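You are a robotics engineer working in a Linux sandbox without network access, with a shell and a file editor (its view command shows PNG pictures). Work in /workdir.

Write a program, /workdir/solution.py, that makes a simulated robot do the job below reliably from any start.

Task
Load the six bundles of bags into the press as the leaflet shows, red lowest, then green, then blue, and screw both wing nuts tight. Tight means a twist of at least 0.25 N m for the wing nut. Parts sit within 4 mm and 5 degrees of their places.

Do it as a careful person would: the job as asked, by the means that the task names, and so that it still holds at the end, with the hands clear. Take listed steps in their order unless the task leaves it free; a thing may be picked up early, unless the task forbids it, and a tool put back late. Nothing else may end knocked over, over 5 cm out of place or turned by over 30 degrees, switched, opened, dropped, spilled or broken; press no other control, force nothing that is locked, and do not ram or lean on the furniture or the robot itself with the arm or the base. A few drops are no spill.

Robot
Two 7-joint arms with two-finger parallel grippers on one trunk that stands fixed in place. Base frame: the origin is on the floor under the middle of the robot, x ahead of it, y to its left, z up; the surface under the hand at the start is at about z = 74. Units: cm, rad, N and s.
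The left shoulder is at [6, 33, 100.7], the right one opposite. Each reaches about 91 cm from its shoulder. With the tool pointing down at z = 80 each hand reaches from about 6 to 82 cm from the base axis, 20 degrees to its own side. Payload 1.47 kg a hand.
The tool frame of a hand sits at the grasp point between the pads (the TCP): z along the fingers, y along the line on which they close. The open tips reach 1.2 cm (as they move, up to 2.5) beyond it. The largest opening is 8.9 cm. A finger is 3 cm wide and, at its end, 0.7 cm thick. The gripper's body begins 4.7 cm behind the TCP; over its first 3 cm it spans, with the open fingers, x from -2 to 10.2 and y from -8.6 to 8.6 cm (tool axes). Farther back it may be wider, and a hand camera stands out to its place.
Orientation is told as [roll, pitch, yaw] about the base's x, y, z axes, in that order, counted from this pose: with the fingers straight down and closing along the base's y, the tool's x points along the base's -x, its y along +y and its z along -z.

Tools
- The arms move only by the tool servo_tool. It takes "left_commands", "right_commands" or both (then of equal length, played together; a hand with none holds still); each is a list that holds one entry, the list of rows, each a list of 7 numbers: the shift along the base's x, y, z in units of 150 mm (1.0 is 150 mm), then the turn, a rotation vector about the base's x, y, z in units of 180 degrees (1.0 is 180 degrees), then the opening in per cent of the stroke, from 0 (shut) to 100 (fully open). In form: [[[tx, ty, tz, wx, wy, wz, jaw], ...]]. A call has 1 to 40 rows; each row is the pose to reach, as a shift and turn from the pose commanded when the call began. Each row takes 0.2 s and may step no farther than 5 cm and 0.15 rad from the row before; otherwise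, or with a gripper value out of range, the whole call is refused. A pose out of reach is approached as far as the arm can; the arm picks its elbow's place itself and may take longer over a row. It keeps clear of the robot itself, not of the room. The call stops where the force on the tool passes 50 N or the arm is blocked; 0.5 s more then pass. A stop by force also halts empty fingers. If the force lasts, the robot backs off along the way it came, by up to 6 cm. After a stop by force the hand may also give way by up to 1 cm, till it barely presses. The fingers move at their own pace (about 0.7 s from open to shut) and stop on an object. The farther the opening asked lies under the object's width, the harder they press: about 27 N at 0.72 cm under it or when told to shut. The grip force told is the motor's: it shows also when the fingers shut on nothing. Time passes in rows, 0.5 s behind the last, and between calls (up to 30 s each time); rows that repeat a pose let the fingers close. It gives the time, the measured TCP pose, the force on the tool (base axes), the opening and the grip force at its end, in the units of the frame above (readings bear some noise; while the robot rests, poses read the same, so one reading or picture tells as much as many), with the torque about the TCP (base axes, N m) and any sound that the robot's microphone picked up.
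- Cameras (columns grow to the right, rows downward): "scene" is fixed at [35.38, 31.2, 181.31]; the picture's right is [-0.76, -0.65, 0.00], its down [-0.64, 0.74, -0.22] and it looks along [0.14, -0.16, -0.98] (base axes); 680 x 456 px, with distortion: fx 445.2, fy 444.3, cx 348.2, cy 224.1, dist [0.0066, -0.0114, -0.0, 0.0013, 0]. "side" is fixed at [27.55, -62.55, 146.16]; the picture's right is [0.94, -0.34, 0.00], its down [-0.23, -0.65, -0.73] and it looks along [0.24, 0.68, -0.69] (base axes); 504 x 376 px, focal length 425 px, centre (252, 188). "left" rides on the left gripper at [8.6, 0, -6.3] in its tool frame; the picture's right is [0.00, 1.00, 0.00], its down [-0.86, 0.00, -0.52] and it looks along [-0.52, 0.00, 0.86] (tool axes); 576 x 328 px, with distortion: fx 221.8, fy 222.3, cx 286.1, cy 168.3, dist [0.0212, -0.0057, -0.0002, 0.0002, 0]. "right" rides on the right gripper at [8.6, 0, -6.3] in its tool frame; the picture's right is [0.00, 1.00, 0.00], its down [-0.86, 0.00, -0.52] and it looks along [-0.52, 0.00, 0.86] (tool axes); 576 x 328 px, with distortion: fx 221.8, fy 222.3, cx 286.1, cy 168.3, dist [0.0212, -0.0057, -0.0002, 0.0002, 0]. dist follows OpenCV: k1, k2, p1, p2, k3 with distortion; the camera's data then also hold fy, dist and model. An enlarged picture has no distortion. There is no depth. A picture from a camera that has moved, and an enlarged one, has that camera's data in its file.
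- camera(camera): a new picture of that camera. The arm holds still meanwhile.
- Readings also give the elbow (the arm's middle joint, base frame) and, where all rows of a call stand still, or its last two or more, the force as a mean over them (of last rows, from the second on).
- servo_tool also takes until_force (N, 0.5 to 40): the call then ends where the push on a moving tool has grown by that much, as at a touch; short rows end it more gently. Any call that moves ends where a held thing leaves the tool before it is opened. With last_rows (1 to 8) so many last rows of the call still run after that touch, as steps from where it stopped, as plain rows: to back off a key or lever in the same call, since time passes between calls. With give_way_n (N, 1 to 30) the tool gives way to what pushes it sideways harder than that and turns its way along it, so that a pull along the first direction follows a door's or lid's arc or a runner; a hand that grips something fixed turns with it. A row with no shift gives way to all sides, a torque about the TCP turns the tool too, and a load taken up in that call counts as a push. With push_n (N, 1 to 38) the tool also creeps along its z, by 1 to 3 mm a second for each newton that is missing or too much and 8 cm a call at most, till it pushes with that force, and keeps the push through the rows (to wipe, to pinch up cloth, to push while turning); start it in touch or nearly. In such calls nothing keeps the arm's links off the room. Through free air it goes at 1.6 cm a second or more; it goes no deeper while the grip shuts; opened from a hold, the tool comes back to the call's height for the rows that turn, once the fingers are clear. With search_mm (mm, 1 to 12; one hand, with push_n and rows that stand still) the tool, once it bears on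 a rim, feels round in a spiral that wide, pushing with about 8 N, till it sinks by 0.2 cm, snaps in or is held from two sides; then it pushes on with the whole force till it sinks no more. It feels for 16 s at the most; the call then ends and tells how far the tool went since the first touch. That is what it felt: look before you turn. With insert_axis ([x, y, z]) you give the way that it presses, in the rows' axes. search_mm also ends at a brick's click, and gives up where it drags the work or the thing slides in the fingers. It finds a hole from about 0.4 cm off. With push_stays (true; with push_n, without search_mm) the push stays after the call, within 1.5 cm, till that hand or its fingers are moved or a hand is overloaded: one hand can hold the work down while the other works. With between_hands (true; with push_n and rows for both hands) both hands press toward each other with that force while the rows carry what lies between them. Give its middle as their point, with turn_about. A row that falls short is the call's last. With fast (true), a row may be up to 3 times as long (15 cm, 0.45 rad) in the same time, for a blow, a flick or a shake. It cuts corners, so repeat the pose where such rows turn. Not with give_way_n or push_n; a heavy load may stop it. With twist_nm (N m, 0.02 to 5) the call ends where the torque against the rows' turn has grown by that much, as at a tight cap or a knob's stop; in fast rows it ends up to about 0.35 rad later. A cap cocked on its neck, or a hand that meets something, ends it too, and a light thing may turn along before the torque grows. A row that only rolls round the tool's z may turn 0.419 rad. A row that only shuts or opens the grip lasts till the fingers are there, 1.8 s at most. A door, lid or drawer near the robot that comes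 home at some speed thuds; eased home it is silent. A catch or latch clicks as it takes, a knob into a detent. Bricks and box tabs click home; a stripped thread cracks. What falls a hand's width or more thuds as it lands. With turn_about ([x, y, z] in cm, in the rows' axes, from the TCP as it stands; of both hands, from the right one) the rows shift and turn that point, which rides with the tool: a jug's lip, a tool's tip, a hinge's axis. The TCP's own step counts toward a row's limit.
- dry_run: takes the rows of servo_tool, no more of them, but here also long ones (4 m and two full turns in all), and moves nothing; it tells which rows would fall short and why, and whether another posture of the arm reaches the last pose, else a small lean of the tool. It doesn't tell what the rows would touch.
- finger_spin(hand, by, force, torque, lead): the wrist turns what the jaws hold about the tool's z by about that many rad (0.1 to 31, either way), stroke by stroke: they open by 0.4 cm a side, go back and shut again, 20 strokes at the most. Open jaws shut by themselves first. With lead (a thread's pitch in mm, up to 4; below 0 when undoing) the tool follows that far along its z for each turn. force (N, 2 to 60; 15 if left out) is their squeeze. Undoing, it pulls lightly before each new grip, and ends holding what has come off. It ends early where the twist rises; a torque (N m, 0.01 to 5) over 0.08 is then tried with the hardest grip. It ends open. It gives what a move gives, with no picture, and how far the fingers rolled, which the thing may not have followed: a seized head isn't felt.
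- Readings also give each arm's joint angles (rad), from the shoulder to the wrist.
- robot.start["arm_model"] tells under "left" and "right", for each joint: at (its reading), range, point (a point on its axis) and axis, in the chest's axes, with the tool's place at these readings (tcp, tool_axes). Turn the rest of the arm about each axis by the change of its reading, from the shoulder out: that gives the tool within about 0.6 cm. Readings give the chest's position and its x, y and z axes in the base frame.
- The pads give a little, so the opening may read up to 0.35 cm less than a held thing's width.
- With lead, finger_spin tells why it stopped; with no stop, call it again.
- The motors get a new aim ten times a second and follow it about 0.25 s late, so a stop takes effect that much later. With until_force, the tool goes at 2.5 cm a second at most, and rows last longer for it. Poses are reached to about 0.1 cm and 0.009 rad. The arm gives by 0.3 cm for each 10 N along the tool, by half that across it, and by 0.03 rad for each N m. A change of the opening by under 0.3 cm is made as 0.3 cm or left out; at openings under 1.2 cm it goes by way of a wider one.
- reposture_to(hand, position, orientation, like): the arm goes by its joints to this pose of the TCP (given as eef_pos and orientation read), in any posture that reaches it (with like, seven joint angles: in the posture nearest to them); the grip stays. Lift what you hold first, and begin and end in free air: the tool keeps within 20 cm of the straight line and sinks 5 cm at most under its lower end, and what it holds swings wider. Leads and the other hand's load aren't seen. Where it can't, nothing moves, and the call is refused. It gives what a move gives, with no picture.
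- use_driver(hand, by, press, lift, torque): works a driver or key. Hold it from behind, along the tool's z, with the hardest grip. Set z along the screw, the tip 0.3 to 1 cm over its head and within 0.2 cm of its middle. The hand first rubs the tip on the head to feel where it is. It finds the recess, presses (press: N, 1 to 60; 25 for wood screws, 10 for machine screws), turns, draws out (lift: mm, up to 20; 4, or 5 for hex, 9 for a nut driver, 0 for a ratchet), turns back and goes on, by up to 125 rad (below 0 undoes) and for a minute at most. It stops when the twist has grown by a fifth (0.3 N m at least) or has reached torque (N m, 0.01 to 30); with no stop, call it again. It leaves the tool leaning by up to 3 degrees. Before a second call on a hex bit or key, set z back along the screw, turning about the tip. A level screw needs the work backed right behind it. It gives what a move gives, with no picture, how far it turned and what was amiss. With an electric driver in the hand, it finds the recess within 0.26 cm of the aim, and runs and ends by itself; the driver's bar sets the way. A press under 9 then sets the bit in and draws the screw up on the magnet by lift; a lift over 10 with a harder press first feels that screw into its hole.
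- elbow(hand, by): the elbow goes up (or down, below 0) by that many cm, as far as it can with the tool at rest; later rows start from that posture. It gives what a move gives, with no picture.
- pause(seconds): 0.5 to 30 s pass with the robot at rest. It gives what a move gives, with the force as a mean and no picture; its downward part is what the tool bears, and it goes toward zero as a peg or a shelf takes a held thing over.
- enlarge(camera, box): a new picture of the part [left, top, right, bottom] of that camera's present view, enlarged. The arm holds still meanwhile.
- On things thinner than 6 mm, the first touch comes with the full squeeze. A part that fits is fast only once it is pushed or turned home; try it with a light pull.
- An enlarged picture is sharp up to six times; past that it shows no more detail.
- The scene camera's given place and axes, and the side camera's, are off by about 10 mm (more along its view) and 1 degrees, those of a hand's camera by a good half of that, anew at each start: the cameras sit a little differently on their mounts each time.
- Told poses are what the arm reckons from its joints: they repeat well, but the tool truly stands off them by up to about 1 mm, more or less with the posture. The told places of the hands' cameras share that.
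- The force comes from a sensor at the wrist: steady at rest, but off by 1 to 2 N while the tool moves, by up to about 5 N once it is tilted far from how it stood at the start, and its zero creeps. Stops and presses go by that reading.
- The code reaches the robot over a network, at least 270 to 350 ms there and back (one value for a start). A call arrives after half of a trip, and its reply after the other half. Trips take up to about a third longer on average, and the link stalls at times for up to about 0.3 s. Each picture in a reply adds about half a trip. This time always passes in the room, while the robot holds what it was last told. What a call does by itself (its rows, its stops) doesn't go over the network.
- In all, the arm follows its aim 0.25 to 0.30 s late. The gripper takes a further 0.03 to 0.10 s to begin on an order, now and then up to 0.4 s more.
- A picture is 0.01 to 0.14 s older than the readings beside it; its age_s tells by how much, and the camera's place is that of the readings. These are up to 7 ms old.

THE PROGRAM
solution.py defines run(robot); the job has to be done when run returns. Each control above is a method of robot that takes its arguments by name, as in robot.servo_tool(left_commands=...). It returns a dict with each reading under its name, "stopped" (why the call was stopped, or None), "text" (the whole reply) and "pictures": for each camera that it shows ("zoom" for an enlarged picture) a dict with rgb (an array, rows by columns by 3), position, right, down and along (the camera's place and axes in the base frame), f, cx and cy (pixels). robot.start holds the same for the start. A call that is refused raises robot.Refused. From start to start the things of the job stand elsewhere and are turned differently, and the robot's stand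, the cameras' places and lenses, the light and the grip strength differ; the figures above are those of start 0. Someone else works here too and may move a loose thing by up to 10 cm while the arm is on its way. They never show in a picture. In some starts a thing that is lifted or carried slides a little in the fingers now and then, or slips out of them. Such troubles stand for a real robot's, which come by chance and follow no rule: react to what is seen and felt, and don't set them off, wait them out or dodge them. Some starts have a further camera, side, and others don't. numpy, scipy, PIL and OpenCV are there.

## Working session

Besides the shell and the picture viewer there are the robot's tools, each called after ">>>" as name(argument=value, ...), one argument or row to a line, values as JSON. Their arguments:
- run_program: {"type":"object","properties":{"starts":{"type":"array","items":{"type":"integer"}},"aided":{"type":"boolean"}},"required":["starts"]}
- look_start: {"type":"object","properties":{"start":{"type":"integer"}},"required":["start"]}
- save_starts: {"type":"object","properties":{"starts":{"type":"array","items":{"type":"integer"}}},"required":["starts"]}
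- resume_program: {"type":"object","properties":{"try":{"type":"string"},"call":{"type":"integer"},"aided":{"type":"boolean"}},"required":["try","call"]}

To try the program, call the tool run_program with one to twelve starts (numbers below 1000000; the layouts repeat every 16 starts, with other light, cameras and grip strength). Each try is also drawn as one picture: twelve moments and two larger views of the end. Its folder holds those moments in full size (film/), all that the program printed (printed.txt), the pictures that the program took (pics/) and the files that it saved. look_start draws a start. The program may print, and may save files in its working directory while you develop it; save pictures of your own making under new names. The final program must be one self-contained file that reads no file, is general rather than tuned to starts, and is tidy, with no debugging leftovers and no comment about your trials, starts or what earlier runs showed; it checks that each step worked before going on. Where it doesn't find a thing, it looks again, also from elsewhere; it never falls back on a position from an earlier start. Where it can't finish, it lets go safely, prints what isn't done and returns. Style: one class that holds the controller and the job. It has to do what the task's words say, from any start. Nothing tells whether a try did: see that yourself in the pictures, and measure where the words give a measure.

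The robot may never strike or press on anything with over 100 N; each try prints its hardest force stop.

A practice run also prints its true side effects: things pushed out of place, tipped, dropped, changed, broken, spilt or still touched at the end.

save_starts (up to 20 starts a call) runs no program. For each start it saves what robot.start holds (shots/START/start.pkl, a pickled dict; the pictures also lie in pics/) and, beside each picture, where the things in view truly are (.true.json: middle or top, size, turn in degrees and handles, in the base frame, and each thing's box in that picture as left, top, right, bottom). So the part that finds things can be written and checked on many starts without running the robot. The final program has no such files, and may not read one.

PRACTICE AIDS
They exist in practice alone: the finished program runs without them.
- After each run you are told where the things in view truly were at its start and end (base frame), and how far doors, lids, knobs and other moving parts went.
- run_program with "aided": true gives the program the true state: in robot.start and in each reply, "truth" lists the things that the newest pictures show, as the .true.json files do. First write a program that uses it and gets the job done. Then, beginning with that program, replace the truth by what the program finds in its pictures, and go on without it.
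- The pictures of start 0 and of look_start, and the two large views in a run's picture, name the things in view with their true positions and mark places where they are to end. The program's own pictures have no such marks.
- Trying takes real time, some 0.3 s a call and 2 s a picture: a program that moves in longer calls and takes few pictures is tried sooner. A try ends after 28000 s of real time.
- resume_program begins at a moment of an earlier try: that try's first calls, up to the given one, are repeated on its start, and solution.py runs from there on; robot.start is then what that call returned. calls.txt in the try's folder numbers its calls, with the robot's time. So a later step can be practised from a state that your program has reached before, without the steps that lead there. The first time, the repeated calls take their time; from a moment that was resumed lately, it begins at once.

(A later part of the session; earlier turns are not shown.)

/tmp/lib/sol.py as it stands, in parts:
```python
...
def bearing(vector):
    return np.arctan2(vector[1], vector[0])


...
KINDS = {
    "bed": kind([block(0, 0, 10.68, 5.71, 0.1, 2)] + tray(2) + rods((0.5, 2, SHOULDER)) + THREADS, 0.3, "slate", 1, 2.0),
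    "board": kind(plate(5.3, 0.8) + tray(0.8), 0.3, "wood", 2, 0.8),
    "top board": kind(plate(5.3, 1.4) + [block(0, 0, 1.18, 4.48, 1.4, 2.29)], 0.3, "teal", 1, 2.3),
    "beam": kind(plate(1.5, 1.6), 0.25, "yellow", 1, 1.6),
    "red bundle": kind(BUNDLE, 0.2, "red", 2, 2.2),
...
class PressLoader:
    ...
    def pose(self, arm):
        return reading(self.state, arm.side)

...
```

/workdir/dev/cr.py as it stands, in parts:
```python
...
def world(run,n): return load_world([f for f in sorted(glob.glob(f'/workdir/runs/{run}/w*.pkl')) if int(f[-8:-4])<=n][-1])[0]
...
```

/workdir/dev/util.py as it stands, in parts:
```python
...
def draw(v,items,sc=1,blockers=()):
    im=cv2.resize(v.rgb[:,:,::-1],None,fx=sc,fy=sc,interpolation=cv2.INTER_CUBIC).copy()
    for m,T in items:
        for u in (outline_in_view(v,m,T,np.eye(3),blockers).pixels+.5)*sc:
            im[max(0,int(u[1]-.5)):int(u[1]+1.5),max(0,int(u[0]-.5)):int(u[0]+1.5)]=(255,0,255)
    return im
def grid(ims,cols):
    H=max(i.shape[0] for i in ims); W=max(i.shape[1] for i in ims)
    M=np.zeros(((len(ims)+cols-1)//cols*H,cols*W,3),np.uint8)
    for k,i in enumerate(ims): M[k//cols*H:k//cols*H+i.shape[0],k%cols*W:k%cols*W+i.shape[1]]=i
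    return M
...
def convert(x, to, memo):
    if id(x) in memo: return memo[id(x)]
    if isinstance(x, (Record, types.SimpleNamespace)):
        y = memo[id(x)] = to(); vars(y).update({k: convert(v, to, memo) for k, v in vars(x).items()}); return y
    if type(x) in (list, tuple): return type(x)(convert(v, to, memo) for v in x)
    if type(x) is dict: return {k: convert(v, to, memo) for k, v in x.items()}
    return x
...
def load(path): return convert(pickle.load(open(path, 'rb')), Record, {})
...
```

>>> run_program(
  starts=[100,101,102,103,104,105,106,107,108,109,110,111],
)

```text
start 100: the program ran to its end; ended at 1851 s after 784 calls; force stops 0; side effects: none; picture: runs/029_start100/film.png
truly, at the start (base frame, cm): press bed middle [61.1, 3.1, 83.1], turned -95.0 degrees; red banded bundle middle [62.7, 40.6, 75.1], turned -54.0 degrees; red banded bundle middle [64.5, -20.8, 75.1], turned -90.0 degrees; press board middle [35.8, 23.7, 74.8], turned 60.0 degrees; green banded bundle middle [84.0, -30.5, 75.1], turned 158.0 degrees; green banded bundle middle [60.0, 29.2, 75.1], turned -103.0 degrees; press board middle [39.1, -19.5, 74.8], turned -171.0 degrees; blue banded bundle middle [61.8, 20.1, 75.1], turned -88.0 degrees; blue banded bundle middle [74.4, -38.7, 75.1], turned -178.0 degrees; top board middle [37.8, -0.3, 75.1], turned 27.0 degrees; press beam middle [73.4, 34.4, 74.8], turned -89.0 degrees; rubber buffer middle [84.6, 31.4, 74.9], turned 9.0 degrees; rubber buffer middle [73.2, 8.6, 74.9], turned -118.0 degrees; washer middle [73.0, -9.0, 75.9], turned -88.0 degrees; washer middle [73.2, -15.0, 75.9], turned -88.0 degrees; wing nut middle [62.8, -27.1, 74.9], turned -38.0 degrees
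truly, at the end (base frame, cm): press bed middle [61.0, 3.1, 83.1], turned -95.0 degrees; red banded bundle middle [60.8, -0.5, 77.1], turned -94.0 degrees; press board middle [61.1, 3.1, 81.9], turned 85.0 degrees; green banded bundle middle [61.4, 6.7, 80.0], turned 85.0 degrees; green banded bundle middle [60.6, -0.6, 80.0], turned 85.0 degrees; press board middle [61.0, 3.0, 79.0], turned -95.0 degrees; blue banded bundle middle [60.9, -0.6, 83.0], turned 85.0 degrees; blue banded bundle middle [61.4, 6.8, 83.0], turned -95.0 degrees; top board middle [61.0, 3.1, 85.2], turned 85.0 degrees; press beam middle [61.0, 3.1, 87.2], turned 85.0 degrees; rubber buffer middle [60.4, -5.6, 88.9], turned -101.0 degrees; washer middle [61.8, 11.9, 89.9], turned -59.0 degrees; washer middle [60.3, -5.7, 89.9], turned -88.0 degrees; wing nut middle [60.3, -5.7, 91.3], turned 154.0 degrees; wing nut middle [61.7, 11.9, 91.3], turned 46.0 degrees
Trouble: the green bundle does not go down to its place.
Trouble: stopped in row 6 (left hand): the held thing left the tool; the commanded pose is now the measured one.
Trouble: the nut has shifted in the fingers.
The press is loaded and both wing nuts are tight.
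calls 783 time 1850.5

start 101: the program ran to its end; ended at 1765 s after 738 calls; force stops 0; side effects: none; picture: runs/029_start101/film.png
truly, at the start (base frame, cm): press bed middle [62.0, 3.7, 83.1], turned -90.0 degrees; red banded bundle middle [62.6, 38.1, 75.1], turned -79.0 degrees; red banded bundle middle [66.0, -21.0, 75.1], turned -98.0 degrees; press board middle [39.9, 28.6, 74.8], turned -122.0 degrees; green banded bundle middle [62.1, -12.6, 75.1], turned -100.0 degrees; green banded bundle middle [64.5, 29.8, 75.1], turned -87.0 degrees; press board middle [42.4, -21.2, 74.8], turned -151.0 degrees; blue banded bundle middle [62.5, 20.7, 75.1], turned 64.0 degrees; blue banded bundle middle [62.5, -29.4, 75.1], turned -78.0 degrees; top board middle [44.8, 3.1, 75.1], turned -75.0 degrees; press beam middle [74.8, 29.9, 74.8], turned -95.0 degrees; rubber buffer middle [72.4, 4.9, 74.9], turned 152.0 degrees; rubber buffer middle [72.5, -1.5, 74.9], turned -103.0 degrees; washer middle [74.6, -11.3, 75.9], turned -90.0 degrees; washer middle [74.6, -17.3, 75.9], turned -90.0 degrees; wing nut middle [64.8, -41.6, 74.9], turned 21.0 degrees
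truly, at the end (base frame, cm): press bed middle [62.0, 3.7, 83.1], turned -90.0 degrees; red banded bundle middle [62.0, 0.1, 77.1], turned -90.0 degrees; red banded bundle middle [62.1, 7.4, 77.1], turned -90.0 degrees; press board middle [62.1, 3.6, 81.9], turned -90.0 degrees; green banded bundle middle [62.2, 0.2, 80.0], turned 90.0 degrees; green banded bundle middle [62.1, 7.5, 80.0], turned -90.0 degrees; press board middle [62.1, 3.8, 79.0], turned 90.0 degrees; blue banded bundle middle [62.1, 7.4, 83.0], turned 90.0 degrees; blue banded bundle middle [62.1, 0.0, 83.0], turned -90.0 degrees; top board middle [62.1, 3.7, 85.2], turned 90.0 degrees; press beam middle [62.1, 3.7, 87.2], turned 90.0 degrees; rubber buffer middle [62.1, 12.5, 88.9], turned -11.0 degrees; rubber buffer middle [62.1, -5.2, 88.8], turned -127.0 degrees; washer middle [62.1, 12.6, 89.9], turned -129.0 degrees; washer middle [62.2, -5.1, 89.9], turned -84.0 degrees; wing nut middle [62.1, -5.1, 91.2], turned -5.0 degrees
Trouble: a nut has rolled onto one wing.
The press is loaded and both wing nuts are tight.
calls 738 time 1765.3

start 102: the program ran to its end; ended at 1522 s after 671 calls; force stops 0; side effects: none; picture: runs/029_start102/film.png
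truly, at the start (base frame, cm): press bed middle [64.2, 5.7, 83.1], turned -90.0 degrees; red banded bundle middle [60.0, 38.8, 75.1], turned -30.0 degrees; red banded bundle middle [65.4, -22.6, 75.1], turned -91.0 degrees; press board middle [40.1, 28.0, 74.8], turned -45.0 degrees; green banded bundle middle [57.1, -14.6, 75.1], turned -97.0 degrees; green banded bundle middle [59.1, 28.7, 75.1], turned -94.0 degrees; press board middle [36.9, -23.3, 74.8], turned -103.0 degrees; blue banded bundle middle [63.9, 20.8, 75.1], turned -93.0 degrees; blue banded bundle middle [72.8, -41.1, 75.1], turned 180.0 degrees; top board middle [43.0, -1.1, 75.1], turned -174.0 degrees; press beam middle [73.8, 32.8, 74.8], turned -95.0 degrees; rubber buffer middle [74.9, 5.2, 74.9], turned -54.0 degrees; rubber buffer middle [89.3, -22.5, 74.9], turned 1.0 degrees; washer middle [73.9, -8.3, 75.9], turned -86.0 degrees; washer middle [74.3, -14.3, 75.9], turned -86.0 degrees; wing nut middle [49.0, -29.2, 74.9], turned 42.0 degrees
truly, at the end (base frame, cm): press bed middle [64.2, 5.7, 83.1], turned -90.0 degrees; red banded bundle middle [64.2, 9.4, 77.1], turned -90.0 degrees; red banded bundle middle [64.2, 2.1, 77.1], turned -91.0 degrees; press board middle [64.2, 5.7, 79.0], turned -90.0 degrees; green banded bundle middle [64.3, 2.0, 80.0], turned -90.0 degrees; green banded bundle middle [64.1, 9.3, 80.0], turned 90.0 degrees; press board middle [64.3, 5.8, 81.9], turned 89.0 degrees; blue banded bundle middle [64.2, 2.2, 82.9], turned -91.0 degrees; blue banded bundle middle [64.3, 9.5, 83.0], turned -91.0 degrees; top board middle [64.3, 5.8, 85.2], turned -90.0 degrees; press beam middle [64.2, 5.7, 87.1], turned -90.0 degrees; rubber buffer middle [64.3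, 14.4, 88.9], turned -53.0 degrees; rubber buffer middle [64.2, -3.1, 88.8], turned -87.0 degrees; washer middle [64.3, 14.6, 89.9], turned -110.0 degrees; washer middle [64.2, -3.1, 89.8], turned -84.0 degrees; wing nut middle [64.1, -3.1, 91.2], turned 3.0 degrees
The press is loaded and both wing nuts are tight.
calls 671 time 1521.4

start 103: the program ran to its end; ended at 1670 s after 727 calls; force stops 0; side effects: none; picture: runs/029_start103/film.png
truly, at the start (base frame, cm): press bed middle [64.9, 4.2, 83.1], turned -92.0 degrees; red banded bundle middle [85.3, 39.0, 75.1], turned 120.0 degrees; red banded bundle middle [64.8, -12.2, 75.1], turned -109.0 degrees; press board middle [42.4, 26.3, 74.8], turned -151.0 degrees; green banded bundle middle [88.6, -29.4, 75.1], turned 7.0 degrees; green banded bundle middle [65.3, 41.3, 75.1], turned 109.0 degrees; press board middle [47.6, -20.5, 74.8], turned 92.0 degrees; blue banded bundle middle [62.7, 24.6, 75.1], turned -90.0 degrees; blue banded bundle middle [64.6, -26.3, 75.1], turned -51.0 degrees; top board middle [48.0, 3.8, 75.1], turned -93.0 degrees; press beam middle [74.2, 29.2, 74.8], turned -90.0 degrees; rubber buffer middle [60.7, 33.5, 74.9], turned 180.0 degrees; rubber buffer middle [76.1, -1.9, 74.9], turned -75.0 degrees; washer middle [74.6, -11.3, 75.9], turned -90.0 degrees; washer middle [74.6, -17.3, 75.9], turned -90.0 degrees; wing nut middle [63.7, -36.6, 74.9], turned 27.0 degrees
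truly, at the end (base frame, cm): press bed middle [64.9, 4.2, 83.1], turned -92.0 degrees; red banded bundle middle [64.8, 0.7, 77.1], turned 88.0 degrees; red banded bundle middle [65.1, 7.9, 77.1], turned -92.0 degrees; press board middle [65.0, 4.2, 79.0], turned 88.0 degrees; green banded bundle middle [65.2, 7.9, 80.0], turned 88.0 degrees; green banded bundle middle [64.9, 0.5, 80.0], turned 88.0 degrees; press board middle [64.9, 4.3, 81.9], turned -92.0 degrees; blue banded bundle middle [64.8, 0.8, 82.9], turned -92.0 degrees; blue banded bundle middle [65.1, 7.9, 83.0], turned -93.0 degrees; top board middle [65.0, 4.3, 85.2], turned -92.0 degrees; press beam middle [64.9, 4.1, 87.1], turned -92.0 degrees; rubber buffer middle [65.2, 13.0, 88.9], turned -49.0 degrees; rubber buffer middle [64.5, -4.5, 88.8], turned -72.0 degrees; washer middle [65.3, 13.1, 89.9], turned -112.0 degrees; washer middle [64.6, -4.6, 89.8], turned -28.0 degrees; wing nut middle [65.2, 13.0, 91.3], turned 127.0 degrees
Trouble: the board is not as it was.
The press is loaded and both wing nuts are tight.
calls 727 time 1669.7

start 104: the program ran to its end; ended at 1610 s after 667 calls; force stops 0; side effects: none; picture: runs/029_start104/film.png
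truly, at the start (base frame, cm): press bed middle [63.8, 13.1, 83.1], turned -88.0 degrees; red banded bundle middle [64.6, 51.3, 75.1], turned -160.0 degrees; red banded bundle middle [84.7, -19.1, 75.1], turned 94.0 degrees; press board middle [44.8, 42.4, 74.8], turned 57.0 degrees; green banded bundle middle [55.5, -4.0, 75.1], turned -102.0 degrees; green banded bundle middle [63.8, 39.8, 75.1], turned -69.0 degrees; press board middle [40.7, -17.2, 74.8], turned 86.0 degrees; blue banded bundle middle [64.0, 30.4, 75.1], turned -94.0 degrees; blue banded bundle middle [55.1, -25.4, 75.1], turned -146.0 degrees; top board middle [44.5, 15.8, 75.1], turned 71.0 degrees; press beam middle [75.2, 39.2, 74.8], turned -94.0 degrees; rubber buffer middle [73.6, 18.9, 74.9], turned 68.0 degrees; rubber buffer middle [74.2, 12.8, 74.9], turned 139.0 degrees; washer middle [74.6, -1.3, 75.9], turned -90.0 degrees; washer middle [74.6, -7.3, 75.9], turned -90.0 degrees; wing nut middle [61.6, -13.7, 74.9], turned 172.0 degrees
truly, at the end (base frame, cm): press bed middle [63.8, 13.1, 83.1], turned -88.0 degrees; red banded bundle middle [63.7, 16.7, 77.1], turned 92.0 degrees; red banded bundle middle [63.9, 9.5, 77.1], turned 93.0 degrees; press board middle [63.9, 13.1, 79.0], turned -88.0 degrees; green banded bundle middle [63.8, 16.7, 80.0], turned -88.0 degrees; green banded bundle middle [64.0, 9.4, 80.0], turned -88.0 degrees; press board middle [63.8, 13.1, 81.9], turned -88.0 degrees; blue banded bundle middle [63.9, 9.4, 83.0], turned -89.0 degrees; blue banded bundle middle [63.7, 16.8, 83.0], turned -89.0 degrees; top board middle [63.9, 13.0, 85.2], turned 92.0 degrees; press beam middle [63.7, 13.1, 87.2], turned -88.0 degrees; rubber buffer middle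 [64.0, 4.2, 88.9], turned -138.0 degrees; rubber buffer middle [63.5, 21.8, 88.8], turned 72.0 degrees; washer middle [63.4, 21.9, 89.9], turned -128.0 degrees; washer middle [64.1, 4.3, 89.9], turned -84.0 degrees; wing nut middle [64.1, 4.3, 91.3], turned 101.0 degrees
Trouble: the buffer is not as it was.
The press is loaded and both wing nuts are tight.
calls 666 time 1610.1

start 105: the program ran to its end; ended at 1703 s after 737 calls; force stops 0; side effects: none; picture: runs/029_start105/film.png
truly, at the start (base frame, cm): press bed middle [60.8, 4.4, 83.1], turned -89.0 degrees; red banded bundle middle [65.6, 37.1, 75.1], turned 101.0 degrees; red banded bundle middle [60.8, -25.4, 75.1], turned 1.0 degrees; press board middle [48.1, 32.4, 74.8], turned -79.0 degrees; green banded bundle middle [61.4, -15.0, 75.1], turned -110.0 degrees; green banded bundle middle [65.6, 24.4, 75.1], turned -97.0 degrees; press board middle [40.1, -21.6, 74.8], turned -53.0 degrees; blue banded bundle middle [87.8, 36.6, 75.1], turned -157.0 degrees; blue banded bundle middle [83.1, -30.7, 75.1], turned 160.0 degrees; top board middle [38.9, 4.9, 75.1], turned 63.0 degrees; press beam middle [74.2, 29.2, 74.8], turned -90.0 degrees; rubber buffer middle [71.6, 10.0, 74.9], turned 168.0 degrees; rubber buffer middle [89.2, -21.0, 74.9], turned 103.0 degrees; washer middle [74.6, -11.3, 75.9], turned -90.0 degrees; washer middle [74.6, -17.3, 75.9], turned -90.0 degrees; wing nut middle [58.6, -35.9, 74.9], turned -49.0 degrees
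truly, at the end (base frame, cm): press bed middle [60.8, 4.4, 83.1], turned -89.0 degrees; red banded bundle middle [60.9, 0.7, 77.1], turned 90.0 degrees; red banded bundle middle [60.8, 8.1, 77.1], turned -89.0 degrees; press board middle [60.8, 4.3, 81.9], turned -89.0 degrees; green banded bundle middle [60.9, 0.8, 80.0], turned 91.0 degrees; green banded bundle middle [60.9, 8.0, 80.0], turned -89.0 degrees; press board middle [60.8, 4.4, 79.0], turned -89.0 degrees; blue banded bundle middle [60.9, 0.7, 82.9], turned 91.0 degrees; blue banded bundle middle [60.7, 7.9, 83.0], turned 91.0 degrees; top board middle [60.9, 4.4, 85.2], turned 91.0 degrees; press beam middle [60.8, 4.4, 87.1], turned 91.0 degrees; rubber buffer middle [61.0, -4.5, 88.8], turned -28.0 degrees; rubber buffer middle [60.6, 13.2, 88.9], turned 59.0 degrees; washer middle [60.8, 13.2, 89.9], turned -107.0 degrees; washer middle [61.1, -4.4, 89.8], turned -86.0 degrees; wing nut middle [61.0, -4.4, 91.2], turned -12.0 degrees
The press is loaded and both wing nuts are tight.
calls 736 time 1703.2

start 106: the program ran to its end; ended at 1700 s after 726 calls; force stops 0; side effects: none; picture: runs/029_start106/film.png
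truly, at the start (base frame, cm): press bed middle [63.4, 2.9, 83.1], turned -89.0 degrees; red banded bundle middle [61.4, 39.1, 75.1], turned -155.0 degrees; red banded bundle middle [60.7, -24.7, 75.1], turned -77.0 degrees; press board middle [43.4, 30.4, 74.8], turned 172.0 degrees; green banded bundle middle [63.4, -16.9, 75.1], turned -87.0 degrees; green banded bundle middle [62.1, 28.4, 75.1], turned -87.0 degrees; press board middle [35.0, -7.4, 74.8], turned -93.0 degrees; blue banded bundle middle [63.7, 18.7, 75.1], turned -98.0 degrees; blue banded bundle middle [64.4, -37.1, 75.1], turned -55.0 degrees; top board middle [39.8, 12.8, 75.1], turned -176.0 degrees; press beam middle [73.6, 30.3, 74.8], turned -94.0 degrees; rubber buffer middle [73.5, 9.1, 74.9], turned 6.0 degrees; rubber buffer middle [51.5, -14.5, 74.9], turned -178.0 degrees; washer middle [73.6, -16.8, 75.9], turned -89.0 degrees; washer middle [73.6, -22.8, 75.9], turned -89.0 degrees; wing nut middle [81.8, -26.8, 74.9], turned 50.0 degrees
truly, at the end (base frame, cm): press bed middle [63.4, 2.9, 83.1], turned -89.0 degrees; red banded bundle middle [63.5, -0.8, 77.1], turned 91.0 degrees; red banded bundle middle [63.3, 6.6, 77.1], turned -89.0 degrees; press board middle [63.5, 2.9, 81.9], turned -89.0 degrees; green banded bundle middle [63.5, -0.6, 80.0], turned -88.0 degrees; green banded bundle middle [63.2, 6.6, 80.0], turned -89.0 degrees; press board middle [63.4, 2.9, 79.0], turned -89.0 degrees; blue banded bundle middle [63.5, -0.7, 83.0], turned -89.0 degrees; blue banded bundle middle [63.3, 6.6, 83.0], turned 91.0 degrees; top board middle [63.5, 2.8, 85.2], turned 91.0 degrees; press beam middle [63.5, 3.0, 87.2], turned 91.0 degrees; rubber buffer middle [63.2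, 11.8, 88.9], turned 139.0 degrees; rubber buffer middle [63.5, -5.9, 88.9], turned -146.0 degrees; washer middle [63.2, 11.7, 89.9], turned -82.0 degrees; washer middle [63.6, -5.8, 89.9], turned -59.0 degrees; wing nut middle [63.6, -5.9, 91.3], turned 153.0 degrees
Trouble: the top board does not go down to its place.
Trouble: a nut has rolled onto one wing.
The press is loaded and both wing nuts are tight.
calls 726 time 1699.7

start 107: the program ran to its end; ended at 1796 s after 782 calls; force stops 0; side effects: none; picture: runs/029_start107/film.png
truly, at the start (base frame, cm): press bed middle [63.3, 4.2, 83.1], turned -87.0 degrees; red banded bundle middle [54.5, 40.0, 75.1], turned -98.0 degrees; red banded bundle middle [39.4, -26.8, 75.1], turned 100.0 degrees; press board middle [35.7, 22.9, 74.8], turned -152.0 degrees; green banded bundle middle [64.5, -13.8, 75.1], turned 23.0 degrees; green banded bundle middle [63.4, 31.5, 75.1], turned -101.0 degrees; press board middle [43.1, -11.3, 74.8], turned -180.0 degrees; blue banded bundle middle [62.9, 21.7, 75.1], turned -98.0 degrees; blue banded bundle middle [52.3, -32.0, 75.1], turned -135.0 degrees; top board middle [40.4, 5.6, 75.1], turned 4.0 degrees; press beam middle [74.2, 30.3, 74.8], turned -83.0 degrees; rubber buffer middle [73.7, 16.2, 74.9], turned 75.0 degrees; rubber buffer middle [73.8, 10.5, 74.9], turned 16.0 degrees; washer middle [73.6, -14.1, 75.9], turned -91.0 degrees; washer middle [73.5, -20.1, 75.9], turned -91.0 degrees; wing nut middle [53.2, -20.5, 74.9], turned -7.0 degrees
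truly, at the end (base frame, cm): press bed middle [63.3, 4.2, 83.1], turned -87.0 degrees; red banded bundle middle [63.5, 0.6, 77.1], turned 94.0 degrees; red banded bundle middle [62.9, 7.8, 77.1], turned -87.0 degrees; press board middle [63.3, 4.2, 81.9], turned -87.0 degrees; green banded bundle middle [63.0, 7.8, 80.0], turned -86.0 degrees; green banded bundle middle [63.4, 0.5, 80.0], turned 94.0 degrees; press board middle [63.3, 4.1, 79.0], turned -87.0 degrees; blue banded bundle middle [63.2, 7.8, 83.0], turned -86.0 degrees; blue banded bundle middle [63.5, 0.5, 83.0], turned 93.0 degrees; top board middle [63.4, 4.1, 85.2], turned -86.0 degrees; press beam middle [63.3, 4.1, 87.2], turned -87.0 degrees; rubber buffer middle [63.9, -4.6, 88.8], turned -169.0 degrees; rubber buffer middle [62.7, 13.0, 88.9], turned 120.0 degrees; washer middle [63.9, -4.6, 89.9], turned -81.0 degrees; washer middle [62.8, 13.0, 89.9], turned -80.0 degrees; wing nut middle [62.7, 12.9, 91.3], turned 109.0 degrees
Trouble: the board does not go down to its place.
Trouble: the top board does not go down to its place.
Trouble: the buffer does not go down to its place.
The press is loaded and both wing nuts are tight.
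calls 782 time 1796.0

start 108: the program ran to its end; ended at 1441 s after 662 calls; force stops 0; side effects: none; picture: runs/029_start108/film.png
truly, at the start (base frame, cm): press bed middle [64.5, 8.8, 83.1], turned -89.0 degrees; red banded bundle middle [65.1, 44.1, 75.1], turned -71.0 degrees; red banded bundle middle [56.6, -19.0, 75.1], turned -157.0 degrees; press board middle [46.7, 32.9, 74.8], turned 9.0 degrees; green banded bundle middle [58.3, -7.1, 75.1], turned -94.0 degrees; green banded bundle middle [65.0, 34.4, 75.1], turned -90.0 degrees; press board middle [41.8, -10.6, 74.8], turned -108.0 degrees; blue banded bundle middle [65.7, 27.5, 75.1], turned -94.0 degrees; blue banded bundle middle [56.8, -32.8, 75.1], turned -136.0 degrees; top board middle [39.1, 10.8, 75.1], turned -175.0 degrees; press beam middle [74.3, 34.1, 74.8], turned -91.0 degrees; rubber buffer middle [54.0, 16.2, 74.9], turned 70.0 degrees; rubber buffer middle [73.7, 2.3, 74.9], turned -85.0 degrees; washer middle [74.1, -4.7, 75.9], turned -90.0 degrees; washer middle [74.2, -10.7, 75.9], turned -90.0 degrees; wing nut middle [70.8, -26.2, 74.9], turned -137.0 degrees
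truly, at the end (base frame, cm): press bed middle [64.5, 8.8, 83.1], turned -89.0 degrees; red banded bundle middle [64.6, 5.2, 77.1], turned -89.0 degrees; red banded bundle middle [64.5, 12.6, 77.1], turned -89.0 degrees; press board middle [64.5, 8.8, 79.0], turned 91.0 degrees; green banded bundle middle [64.4, 12.5, 80.1], turned -89.0 degrees; green banded bundle middle [64.7, 5.2, 80.1], turned -89.0 degrees; press board middle [64.4, 8.9, 82.0], turned 91.0 degrees; blue banded bundle middle [64.5, 5.2, 83.1], turned -89.0 degrees; blue banded bundle middle [64.4, 12.6, 83.1], turned -89.0 degrees; top board middle [64.6, 8.8, 85.3], turned -89.0 degrees; press beam middle [64.5, 8.8, 87.3], turned -89.0 degrees; rubber buffer middle [64.6, 0.1, 89.0], turned 93.0 degrees; rubber buffer middle [64.2, 17.6, 89.0], turned 80.0 degrees; washer middle [64.3, 17.7, 90.0], turned -113.0 degrees; washer middle [64.7, 0.0, 90.0], turned -84.0 degrees; wing nut middle [67.7, -25.5, 74.9], turned -163.0 degrees
Trouble: the buffer is not as it was.
Trouble: a nut has rolled onto one wing.
Trouble: the fingers don't fit around the nut.
Trouble: the fingers don't fit around the nut.
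Trouble: the fingers don't fit around the nut.
Trouble: the fingers don't fit around the nut.
Trouble: the fingers don't fit around the nut.
Trouble: the fingers don't fit around the nut.
Trouble: the fingers don't fit around the nut.
Trouble: the fingers don't fit around the nut.
Trouble: the fingers don't fit around the nut.
Trouble: the fingers don't fit around the nut.
Trouble: the fingers don't fit around the nut.
Trouble: the fingers don't fit around the nut.
Trouble: the fingers don't fit around the nut.
Trouble: the fingers don't fit around the nut.
Trouble: the fingers don't fit around the nut.
Trouble: the fingers don't fit around the nut.
Trouble: the fingers don't fit around the nut.
Trouble: the fingers don't fit around the nut.
Trouble: the fingers don't fit around the nut.
Trouble: the fingers don't fit around the nut.
Giving up, as the fingers don't fit around the nut. Not done: loading the nut layer, tightening the wing nuts.
calls 661 time 1440.8

start 109: the program ran to its end; ended at 1791 s after 754 calls; force stops 0; side effects: none; picture: runs/029_start109/film.png
truly, at the start (base frame, cm): press bed middle [63.3, 4.5, 83.1], turned -92.0 degrees; red banded bundle middle [55.8, 32.3, 75.1], turned 169.0 degrees; red banded bundle middle [68.0, -23.0, 75.1], turned 5.0 degrees; press board middle [39.6, 28.8, 74.8], turned 42.0 degrees; green banded bundle middle [64.1, -11.3, 75.1], turned -98.0 degrees; green banded bundle middle [77.7, 38.9, 75.1], turned -5.0 degrees; press board middle [42.3, -25.2, 74.8], turned -138.0 degrees; blue banded bundle middle [66.2, 23.1, 75.1], turned -88.0 degrees; blue banded bundle middle [59.5, -32.2, 75.1], turned -171.0 degrees; top board middle [42.0, 3.2, 75.1], turned 79.0 degrees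; press beam middle [74.7, 21.0, 74.8], turned -90.0 degrees; rubber buffer middle [58.2, -22.1, 74.9], turned 152.0 degrees; rubber buffer middle [74.8, -1.9, 74.9], turned -60.0 degrees; washer middle [74.6, -11.3, 75.9], turned -90.0 degrees; washer middle [74.6, -17.3, 75.9], turned -90.0 degrees; wing nut middle [82.9, -23.1, 74.9], turned -44.0 degrees
truly, at the end (base frame, cm): press bed middle [63.3, 4.5, 83.1], turned -92.0 degrees; red banded bundle middle [63.2, 0.8, 77.1], turned 89.0 degrees; red banded bundle middle [63.5, 8.2, 77.1], turned -92.0 degrees; press board middle [63.4, 4.4, 81.9], turned -92.0 degrees; green banded bundle middle [63.5, 8.2, 80.0], turned 88.0 degrees; green banded bundle middle [63.3, 0.9, 80.0], turned -92.0 degrees; press board middle [63.4, 4.5, 79.0], turned 88.0 degrees; blue banded bundle middle [63.3, 0.9, 82.9], turned -92.0 degrees; blue banded bundle middle [63.5, 8.1, 83.0], turned -92.0 degrees; top board middle [63.3, 4.5, 85.2], turned 88.0 degrees; press beam middle [63.3, 4.5, 87.1], turned 88.0 degrees; rubber buffer middle [63.1, -4.3, 88.8], turned -97.0 degrees; rubber buffer middle [63.6, 13.2, 88.9], turned -45.0 degrees; washer middle [63.6, 13.3, 89.9], turned -130.0 degrees; washer middle [63.0, -4.3, 89.8], turned -87.0 degrees; wing nut middle [63.0, -4.3, 91.2], turned -14.0 degrees
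Trouble: the buffer does not go down to its place.
The press is loaded and both wing nuts are tight.
calls 754 time 1790.9

start 110: the program ran to its end; ended at 1500 s after 658 calls; force stops 0; side effects: none; picture: runs/029_start110/film.png
truly, at the start (base frame, cm): press bed middle [60.6, 15.9, 83.1], turned -96.0 degrees; red banded bundle middle [67.7, 48.4, 75.1], turned -65.0 degrees; red banded bundle middle [64.1, -12.5, 75.1], turned -82.0 degrees; press board middle [47.6, 42.9, 74.8], turned -86.0 degrees; green banded bundle middle [65.0, -1.4, 75.1], turned -84.0 degrees; green banded bundle middle [67.1, 40.0, 75.1], turned -90.0 degrees; press board middle [44.2, -10.6, 74.8], turned 173.0 degrees; blue banded bundle middle [62.4, 33.1, 75.1], turned -88.0 degrees; blue banded bundle middle [53.1, -28.0, 75.1], turned 170.0 degrees; top board middle [42.0, 14.7, 75.1], turned -103.0 degrees; press beam middle [85.1, 45.9, 74.8], turned 21.0 degrees; rubber buffer middle [75.4, 25.1, 74.9], turned -17.0 degrees; rubber buffer middle [53.6, 0.3, 74.9], turned -142.0 degrees; washer middle [73.5, -0.5, 75.9], turned -90.0 degrees; washer middle [73.5, -6.5, 75.9], turned -90.0 degrees; wing nut middle [75.4, -30.7, 74.9], turned -177.0 degrees
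truly, at the end (base frame, cm): press bed middle [60.6, 15.9, 83.1], turned -96.0 degrees; red banded bundle middle [61.1, 19.5, 77.1], turned -96.0 degrees; red banded bundle middle [60.1, 12.2, 77.1], turned -97.0 degrees; press board middle [60.6, 15.9, 79.0], turned -96.0 degrees; green banded bundle middle [61.1, 19.5, 80.0], turned -96.0 degrees; green banded bundle middle [60.3, 12.2, 80.0], turned -96.0 degrees; press board middle [60.5, 15.8, 81.9], turned 84.0 degrees; blue banded bundle middle [60.9, 19.5, 82.9], turned 84.0 degrees; blue banded bundle middle [60.1, 12.2, 83.0], turned -96.0 degrees; top board middle [60.5, 15.9, 85.2], turned -96.0 degrees; press beam middle [60.6, 15.9, 87.1], turned 83.0 degrees; rubber buffer middle [61.5, 24.6, 88.8], turned -176.0 degrees; rubber buffer middle [59.6, 7.0, 88.9], turned 146.0 degrees; washer middle [61.5, 24.6, 89.9], turned -117.0 degrees; washer middle [59.5, 7.1, 89.9], turned -71.0 degrees; wing nut middle [59.6, 7.1, 91.3], turned 42.0 degrees
The press is loaded and both wing nuts are tight.
calls 657 time 1500.2

start 111: the program ran to its end; ended at 1807 s after 755 calls; force stops 0; side effects: none; picture: runs/029_start111/film.png
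truly, at the start (base frame, cm): press bed middle [64.3, 4.5, 83.1], turned -85.0 degrees; red banded bundle middle [65.3, 36.4, 75.1], turned -87.0 degrees; red banded bundle middle [77.7, -44.4, 75.1], turned 54.0 degrees; press board middle [38.0, 27.1, 74.8], turned -37.0 degrees; green banded bundle middle [62.9, -12.5, 75.1], turned -79.0 degrees; green banded bundle middle [61.8, 28.7, 75.1], turned -98.0 degrees; press board middle [44.3, -13.1, 74.8], turned 29.0 degrees; blue banded bundle middle [63.3, 21.2, 75.1], turned -86.0 degrees; blue banded bundle middle [82.5, -28.3, 75.1], turned -12.0 degrees; top board middle [41.9, 7.3, 75.1], turned -15.0 degrees; press beam middle [83.1, 37.7, 74.8], turned -23.0 degrees; rubber buffer middle [74.9, 26.7, 74.9], turned 87.0 degrees; rubber buffer middle [74.3, -4.1, 74.9], turned -88.0 degrees; washer middle [74.1, -11.8, 75.9], turned -89.0 degrees; washer middle [74.3, -17.8, 75.9], turned -89.0 degrees; wing nut middle [50.5, -31.1, 74.9], turned -12.0 degrees
truly, at the end (base frame, cm): press bed middle [64.3, 4.5, 83.1], turned -85.0 degrees; red banded bundle middle [64.6, 0.9, 77.1], turned -86.0 degrees; red banded bundle middle [64.1, 8.2, 77.1], turned 94.0 degrees; press board middle [64.3, 4.5, 81.9], turned 95.0 degrees; green banded bundle middle [64.5, 0.8, 80.0], turned -85.0 degrees; press board middle [64.3, 4.4, 79.0], turned 95.0 degrees; blue banded bundle middle [64.0, 8.0, 83.0], turned -86.0 degrees; top board middle [64.3, 4.4, 85.2], turned 95.0 degrees; press beam middle [64.3, 4.4, 87.2], turned -85.0 degrees; rubber buffer middle [65.0, -4.3, 88.9], turned 58.0 degrees; rubber buffer middle [63.6, 13.3, 88.8], turned -127.0 degrees; washer middle [63.6, 13.2, 89.9], turned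 -145.0 degrees; washer middle [65.1, -4.3, 89.9], turned -77.0 degrees; wing nut middle [63.6, 13.3, 91.2], turned -12.0 degrees; wing nut middle [65.0, -4.3, 91.3], turned -167.0 degrees
Trouble: stopped in row 4 (left hand): the held thing left the tool; the commanded pose is now the measured one.
Trouble: there is no way to fetch a blue bundle.
Trouble: the nut has shifted in the fingers.
Trouble: the nut has shifted in the fingers.
The press is loaded and both wing nuts are tight.
calls 754 time 1807.1
```

```bash
cd /workdir/dev; W=150 ./lg 029_start108 505 600 | grep -v "^## fit nut sup 0.[0-6]" | sed -e 's/T=\[[^]]*\]//' | grep -v "^## dump" | grep -E "MISHAP|enlarge|until|push_n|fit nut" | cut -c1-130 | head -60
```

```text
505 enlarge {camera: right, box: [142, 147, 430, 311]}
## fit nut sup 0.89 n 263 moved [-0. 0.03 -0.04] [ 0. 0. -0.3]
## MISHAP the fingers dont fit around the nut
511 enlarge {camera: right, box: [143, 71, 431, 235]}
## fit nut sup 0.84 n 258 moved [ 0.01 -0.02 -0.04] [-0. 0. 0.4]
513 {until_force: 2.5} t=1155.9 r p=[ 67.69 -25.2 76.87] F=[ 0.1 -0.4 1.7]  gap=6.08 g=0.0 TOUCH r17
514 enlarge {camera: right, box: [142, 140, 430, 304]}
## fit nut sup 0.86 n 264 moved [-0.01 0.04 -0.06] [ 0. 0.1 -0.5]
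## MISHAP the fingers dont fit around the nut
520 enlarge {camera: right, box: [143, 70, 431, 234]}
## fit nut sup 0.86 n 258 moved [ 0. -0.03 -0.04] [-0. -0. 0.5]
522 {until_force: 2.5} t=1173.2 r p=[ 67.63 -25.23 76.87] F=[ 1.1 -0.1 0.8]  gap=6.11 g=0.1 TOUCH r17
523 enlarge {camera: right, box: [143, 140, 431, 304]}
## fit nut sup 0.89 n 264 moved [-0.02 0.03 -0.04] [-0. 0.1 -0.3]
## MISHAP the fingers dont fit around the nut
529 enlarge {camera: right, box: [144, 71, 432, 235]}
## fit nut sup 0.82 n 258 moved [ 0.03 -0.06 -0.04] [-0. 0. 0.3]
531 {until_force: 2.5} t=1190.7 r p=[ 67.74 -25.28 76.9 ] F=[ 0.3 -0.1 1.3]  gap=6.08 g=0.1 TOUCH r17
532 enlarge {camera: right, box: [142, 139, 430, 303]}
## fit nut sup 0.86 n 264 moved [-0.02 0.05 -0.04] [-0. 0.1 -0.7]
## MISHAP the fingers dont fit around the nut
538 enlarge {camera: right, box: [142, 71, 430, 235]}
## fit nut sup 0.81 n 258 moved [ 0.05 -0.03 -0.04] [0. 0. 0.6]
540 {until_force: 2.5} t=1207.9 r p=[ 67.62 -25.17 76.89] F=[ 0.5 -0.6 0.9]  gap=6.08 g=0.3 TOUCH r17
541 enlarge {camera: right, box: [144, 141, 432, 305]}
## fit nut sup 0.88 n 264 moved [-0.05 0.06 -0.05] [-0. 0.1 -0.3]
## MISHAP the fingers dont fit around the nut
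547 enlarge {camera: right, box: [143, 70, 431, 234]}
## fit nut sup 0.83 n 258 moved [ 0.01 -0.06 -0.02] [-0. 0. 0.5]
549 {until_force: 2.5} t=1225.0 r p=[ 67.62 -25.22 76.86] F=[0.9 0.2 0.7]  gap=6.11 g=0.5 TOUCH r16
550 enlarge {camera: right, box: [143, 141, 431, 305]}
## fit nut sup 0.83 n 264 moved [-0.01 0.04 -0.05] [ 0. 0.1 -0.5]
## MISHAP the fingers dont fit around the nut
556 enlarge {camera: right, box: [143, 70, 431, 234]}
## fit nut sup 0.83 n 258 moved [ 0.04 -0.03 -0.04] [0. 0. 0.5]
558 {until_force: 2.5} t=1242.3 r p=[ 67.69 -25.21 76.88] F=[ 0.9 -0.1 0.5]  gap=6.08 g=0.1 TOUCH r17
559 enlarge {camera: right, box: [142, 140, 430, 304]}
## fit nut sup 0.87 n 264 moved [-0.05 0.03 -0.04] [ 0. 0.1 -0.5]
## MISHAP the fingers dont fit around the nut
565 enlarge {camera: right, box: [143, 66, 431, 230]}
## fit nut sup 0.85 n 258 moved [ 0.05 -0.01 -0.04] [-0. 0. 0.4]
567 {until_force: 2.5} t=1259.7 r p=[ 67.84 -25.71 76.88] F=[ 0.4 -0.3 0.9]  gap=6.08 g=0.1 TOUCH r17
568 enlarge {camera: right, box: [142, 132, 430, 296]}
## fit nut sup 0.84 n 264 moved [-0.04 0.01 -0.05] [ 0. 0. -0.5]
## MISHAP the fingers dont fit around the nut
574 enlarge {camera: right, box: [144, 77, 432, 241]}
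## fit nut sup 0.81 n 258 moved [ 0.01 -0.01 -0.04] [0. 0. 0.6]
576 {until_force: 2.5} t=1277.0 r p=[ 67.46 -24.74 76.88] F=[ 0.5 -0.3 0.7]  gap=6.08 g=0.0 TOUCH r17
577 enlarge {camera: right, box: [144, 147, 432, 311]}
## fit nut sup 0.89 n 263 moved [ 0.01 0. -0.06] [ 0. 0. -0.2]
## MISHAP the fingers dont fit around the nut
583 enlarge {camera: right, box: [143, 76, 431, 240]}
## fit nut sup 0.83 n 258 moved [ 0.01 -0. -0.04] [0. 0. 0.3]
585 {until_force: 2.5} t=1294.3 r p=[ 67.47 -24.7 76.91] F=[ 0. -0.1 0.8]  gap=6.08 g=0.0 TOUCH r17
586 enlarge {camera: right, box: [144, 147, 432, 311]}
## fit nut sup 0.89 n 263 moved [-0. 0.01 -0.04] [ 0. 0.1 -0.4]
## MISHAP the fingers dont fit around the nut
592 enlarge {camera: right, box: [143, 71, 431, 235]}
## fit nut sup 0.85 n 258 moved [-0.01 -0.02 -0.05] [-0. -0. 0.2]
594 {until_force: 2.5} t=1311.5 r p=[ 67.61 -25.19 76.89] F=[ 0.5 -0.3 0.4]  gap=6.08 g=0.0 TOUCH r17
```

```bash
cd /workdir/dev; W=150 ./lg 029_start108 440 505 | sed -e 's/T=\[[^]]*\]//' | grep -E "MISHAP|enlarge|until|push_n|dump" | cut -c1-130 | tail -32; cat > q16.py <<'E'
from cr import *
run=sys.argv[1]; ims=[]
for n in map(int,sys.argv[2:]):
    F=[load(f) for f in sorted(glob.glob(f'/workdir/runs/{run}/fits/{n:04d}_*.pkl'),key=lambda f:int(f[:-4].split('_')[-1]))]
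    b=max(F,key=lambda f:f['result'].support*f['result'].points**.3)
    ims.append(draw(b['view'],[(KINDS[b['name']].shape,b['result'].pose)]+list(b['blockers']),1))
cv2.imwrite('/tmp/a.png',grid(ims,2))
E
python q16.py 029_start108 511 514 574 577
```

```text
440 enlarge {camera: right, box: [143, 63, 431, 227]}
442 {until_force: 2.5} t=1006.0 r p=[51.32 7.72 76.25] F=[0.6 0.3 0.6]  gap=6.17 g=0.1
443 enlarge {camera: right, box: [143, 140, 431, 304]}
448 {until_force: 8} t=1016.9 r p=[ 51.09 7.4 102.29] F=[0.9 0.5 0.5]  gap=4.84 g=17.6
449 {until_force: 8} t=1018.6 r p=[ 51.11 7.31 100.79] F=[ 0.4 0.3 -0.4]  gap=4.84 g=18.1
450 {until_force: 8} t=1020.2 r p=[51.12 7.08 99.84] F=[ 0.7 0.2 -0.1]  gap=4.84 g=18.0
451 {until_force: 8} t=1021.9 r p=[51.4 7.04 99.23] F=[1.1 0.1 0.4]  gap=4.84 g=17.9
452 {until_force: 8} t=1023.5 r p=[52.1 6.9 98.86] F=[ 0.6 0.1 -0.1]  gap=4.84 g=18.2
453 {until_force: 8} t=1025.2 r p=[52.88 6.71 98.95] F=[ 0.7 0. -0.4]  gap=4.84 g=18.0
455 enlarge {camera: right, box: [143, 139, 431, 303]}
457 enlarge {camera: right, box: [143, 138, 431, 302]}
459 {until_force: 2.5} t=1037.5 r p=[65. -1.32 92.51] F=[ 0.8 -0.1 0.3]  gap=4.84 g=18.0 TOUCH r15
463 enlarge {camera: right, box: [142, 79, 430, 243]}
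## dump 464 advance nut
469 enlarge {camera: right, box: [144, 107, 432, 271]}
471 {until_force: 2.5} t=1061.3 r p=[ 71.18 -25.82 76.68] F=[ 0.9 -0.4 0. ]  gap=6.39 g=0.0
474 {until_force: 6} t=1066.4 r p=[ 69.02 -24.77 77.09] F=[ 1.3 -1.5 3. ]  gap=2.01 g=20.6
## dump 480 advance nut
484 enlarge {camera: right, box: [143, 71, 431, 235]}
486 {until_force: 2.5} t=1103.9 r p=[ 67.74 -25.23 76.89] F=[0.8 0.1 0.4]  gap=6.08 g=0.5 TOUCH r17
487 enlarge {camera: right, box: [141, 140, 429, 304]}
## MISHAP the fingers dont fit around the nut
## dump 490 recover 
493 enlarge {camera: right, box: [142, 76, 430, 240]}
495 {until_force: 2.5} t=1121.0 r p=[ 67.5 -24.7 76.85] F=[0.6 0. 0.6]  gap=6.08 g=0.5 TOUCH r16
496 enlarge {camera: right, box: [143, 148, 431, 312]}
## MISHAP the fingers dont fit around the nut
## dump 499 recover 
502 enlarge {camera: right, box: [143, 76, 431, 240]}
504 {until_force: 2.5} t=1138.4 r p=[ 67.56 -24.69 76.9 ] F=[0.4 0.1 1.1]  gap=6.08 g=0.1 TOUCH r17
505 enlarge {camera: right, box: [142, 147, 430, 311]}
## MISHAP the fingers dont fit around the nut
```

View /tmp/a.png

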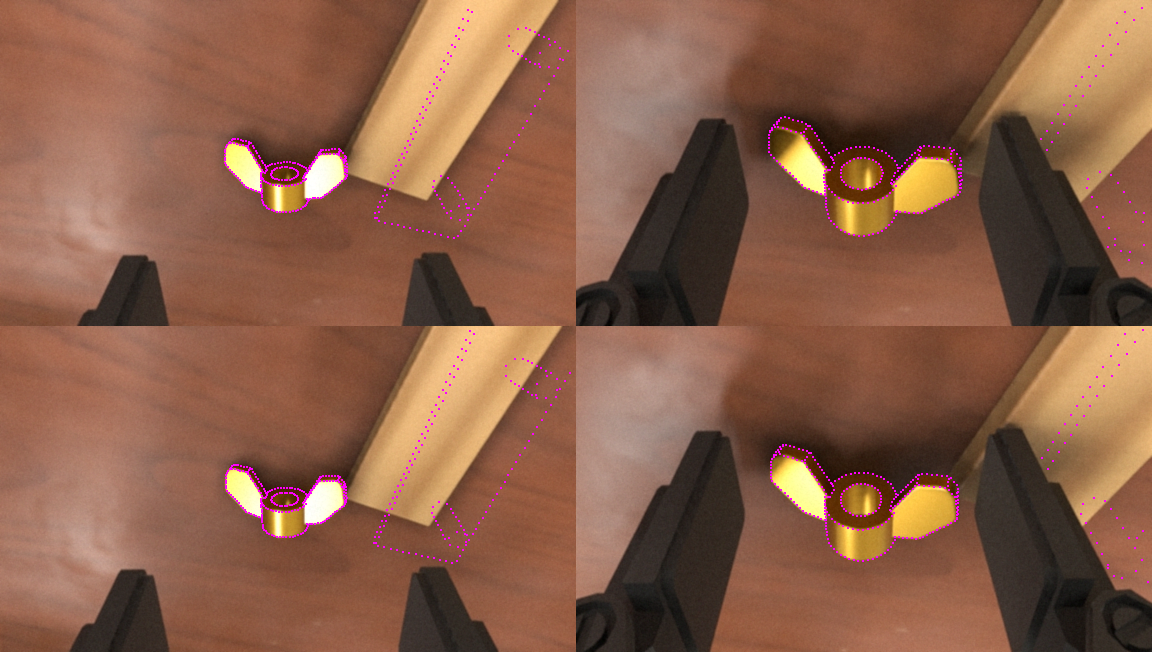

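```bash
cd /workdir/dev; ls ../runs/029_start108/ | head; ls ../runs/029_start108/pics | head -30 | tr '\n' ' '; cat > /tmp/q.py <<'E'
import sys; sys.path.insert(0,'/workdir/dev')
from cr import *
for st in range(100,112):
    P=world(f'029_start{st}',40)
    print(st,[(p.name,p.pose[:3,3].round(1),round(np.degrees(bearing(p.pose[:3,0])))) for p in P.parts if p.name in('strip','washer')], [p.pose[:2,3].round().tolist() for p in P.parts if p.name=='nut'])
E
python /tmp/q.py
```

```text
calls.txt
film
film.png
fits
log.txt
pics
printed.txt
solution.py
w0032.pkl
w0045.pkl
000_left.json 000_left.png 000_right.json 000_right.png 000_scene.json 000_scene.png 000_side.json 000_side.png 005_left.json 005_left.png 008_left.json 008_left.png 010_left.json 010_left.png 013_left.json 013_left.png 015_left.json 015_left.png 018_left.json 018_left.png 020_left.json 020_left.png 025_right.json 025_right.png 028_right.json 028_right.png 030_right.json 030_right.png 033_right.json 033_right.png 100 [('strip', array([ 73.3, -18.8,  74. ]), 92), ('washer', array([ 73.3, -14.8,  75.8]), 0), ('washer', array([73.1, -8.8, 75.8]), 0)] [[64.0, -26.0], [61.0, -12.0]]
101 [('strip', array([ 74.7, -21.5,  74. ]), 90), ('washer', array([ 74.8, -17.3,  75.8]), 0), ('washer', array([ 74.7, -11.2,  75.8]), 0)] [[51.0, -36.0], [65.0, -41.0]]
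102 [('strip', array([ 74.4, -18.1,  74. ]), 93), ('washer', array([73.9, -8.1, 75.8]), 0), ('washer', array([ 74.2, -14.5,  75.8]), 0)] [[48.0, -28.0], [54.0, -21.0]]
103 [('strip', array([ 74.3, -21. ,  74. ]), 89), ('washer', array([ 74.3, -11.8,  75.8]), 0), ('washer', array([ 74.4, -17. ,  75.8]), 0)] [[51.0, -35.0], [62.0, -36.0]]
104 [('strip', array([ 74.5, -11.2,  74. ]), 90), ('washer', array([74.6, -1.3, 75.8]), 0), ('washer', array([74.6, -7.3, 75.8]), 0)] [[61.0, -15.0], [74.0, -33.0]]
105 [('strip', array([ 74.6, -21.4,  74. ]), 90), ('washer', array([ 74.7, -11.4,  75.8]), 0), ('washer', array([ 74.6, -17.2,  75.8]), 0)] [[70.0, -39.0], [60.0, -35.0]]
106 [('strip', array([ 73.7, -26.7,  74. ]), 90), ('washer', array([ 73.6, -22.8,  75.8]), 0), ('washer', array([ 73.6, -16.8,  75.8]), 0)] [[51.0, -36.0], [81.0, -26.0]]
107 [('strip', array([ 73.4, -23.9,  74. ]), 89), ('washer', array([ 73.4, -20. ,  75.8]), 0), ('washer', array([ 73.5, -14.3,  75.8]), 0)] [[67.0, -29.0], [53.0, -19.0]]
108 [('strip', array([ 74.2, -14.5,  74. ]), 90), ('washer', array([ 74.2, -10.5,  75.8]), 0), ('washer', array([74.2, -4.5, 75.8]), 0)] [[87.0, -29.0], [72.0, -26.0]]
109 [('strip', array([ 74.5, -21.4,  74. ]), 90), ('washer', array([ 74.5, -17.3,  75.8]), 0), ('washer', array([ 74.6, -11.6,  75.8]), 0)] [[84.0, -22.0], [69.0, -36.0]]
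110 [('strip', array([ 73.2, -10.4,  74. ]), 90), ('washer', array([73.3, -0.4, 75.8]), 0), ('washer', array([73.3, -6.4, 75.8]), 0)] [[87.0, -14.0], [75.0, -32.0]]
111 [('strip', array([ 74.4, -21.8,  74. ]), 91), ('washer', array([ 74.3, -17.7,  75.8]), 0), ('washer', array([ 74.1, -11.8,  75.8]), 0)] [[64.0, -36.0], [51.0, -30.0]]
```

>>> look_start(
  start=108,
)

```text
time_s: 0.0
left_eef_pos: [35.13, 17.34, 109.63]
left_orientation: [0.0, 0.0, 0.0]
left_ft_force: [0.0, 0.0, 0.0]
left_ft_torque: [0.0, 0.0, 0.0]
left_finger_gap: 8.87
left_grip_force: 0.0
left_joint angles: [0.745, -0.504, -0.185, 2.133, -0.089, 1.506, -2.553]
left_elbow: [-0.41, 40.21, 128.8]
right_eef_pos: [44.39, -13.15, 98.68]
right_orientation: [0.0, 0.0, 0.0]
right_ft_force: [0.0, 0.0, 0.0]
right_ft_torque: [0.0, 0.0, 0.0]
right_finger_gap: 8.87
right_grip_force: 0.0
right_joint angles: [0.819, -0.145, -0.323, 2.133, -0.051, 1.145, -2.623]
right_elbow: [7.71, -33.6, 130.4]
chest position: [-0.01, 0.01, 100.7]
chest axes: [[1.0, -0.0002, 0.0], [0.0002, 1.0, 0.0], [0.0, 0.0, 1.0]]
pictures: runs/030_start108/pics/000_scene.png, runs/030_start108/pics/000_right.png, runs/030_start108/pics/000_left.png, runs/030_start108/pics/000_side.png
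```

```bash
cd /workdir/dev; cat > /tmp/q.py <<'E'
import sys; sys.path.insert(0,'/workdir/dev')
from cr import *
import json
from PIL import Image
run='029_start108'; ims=[]
P=world(run,40); strip=[p for p in P.parts if p.name=='strip'][0]
for f in ('033_right','030_right','478_right','479_right','480_right','489_right','490_right'):
    try: pic=json.load(open(f'/workdir/runs/{run}/pics/{f}.json'))
    except Exception as e: continue
    pic['rgb']=np.array(Image.open(f'/workdir/runs/{run}/pics/{f}.png').convert('RGB'))
    ims.append(cv2.putText(pic['rgb'][:,:,::-1].copy(),f,(5,20),0,.6,(255,255,255)))
cv2.imwrite('/tmp/a.png',grid(ims[:4],2))
E
ls ../runs/029_start108/pics | grep png | sed -n '55,110p' | tr '\n' ' '; python /tmp/q.py
```

```text
242_left.png 244_left.png 253_left.png 259_right.png 262_right.png 269_right.png 271_right.png 277_right.png 285_left.png 288_left.png 294_left.png 296_left.png 303_left.png 308_left.png 311_left.png 317_left.png 319_left.png 326_left.png 331_left.png 334_left.png 341_left.png 343_left.png 349_left.png 357_zoom.png 360_zoom.png 362_zoom.png 367_zoom.png 369_zoom.png 375_zoom.png 381_zoom.png 384_zoom.png 386_zoom.png 391_zoom.png 393_zoom.png 404_zoom.png 409_zoom.png 412_zoom.png 418_zoom.png 420_zoom.png 426_zoom.png 432_zoom.png 435_zoom.png 441_zoom.png 443_zoom.png 449_zoom.png 455_zoom.png 458_zoom.png 464_zoom.png 475_zoom.png 478_zoom.png 485_zoom.png 488_zoom.png 501_zoom.png 503_zoom.png 510_zoom.png 516_zoom.png 
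```

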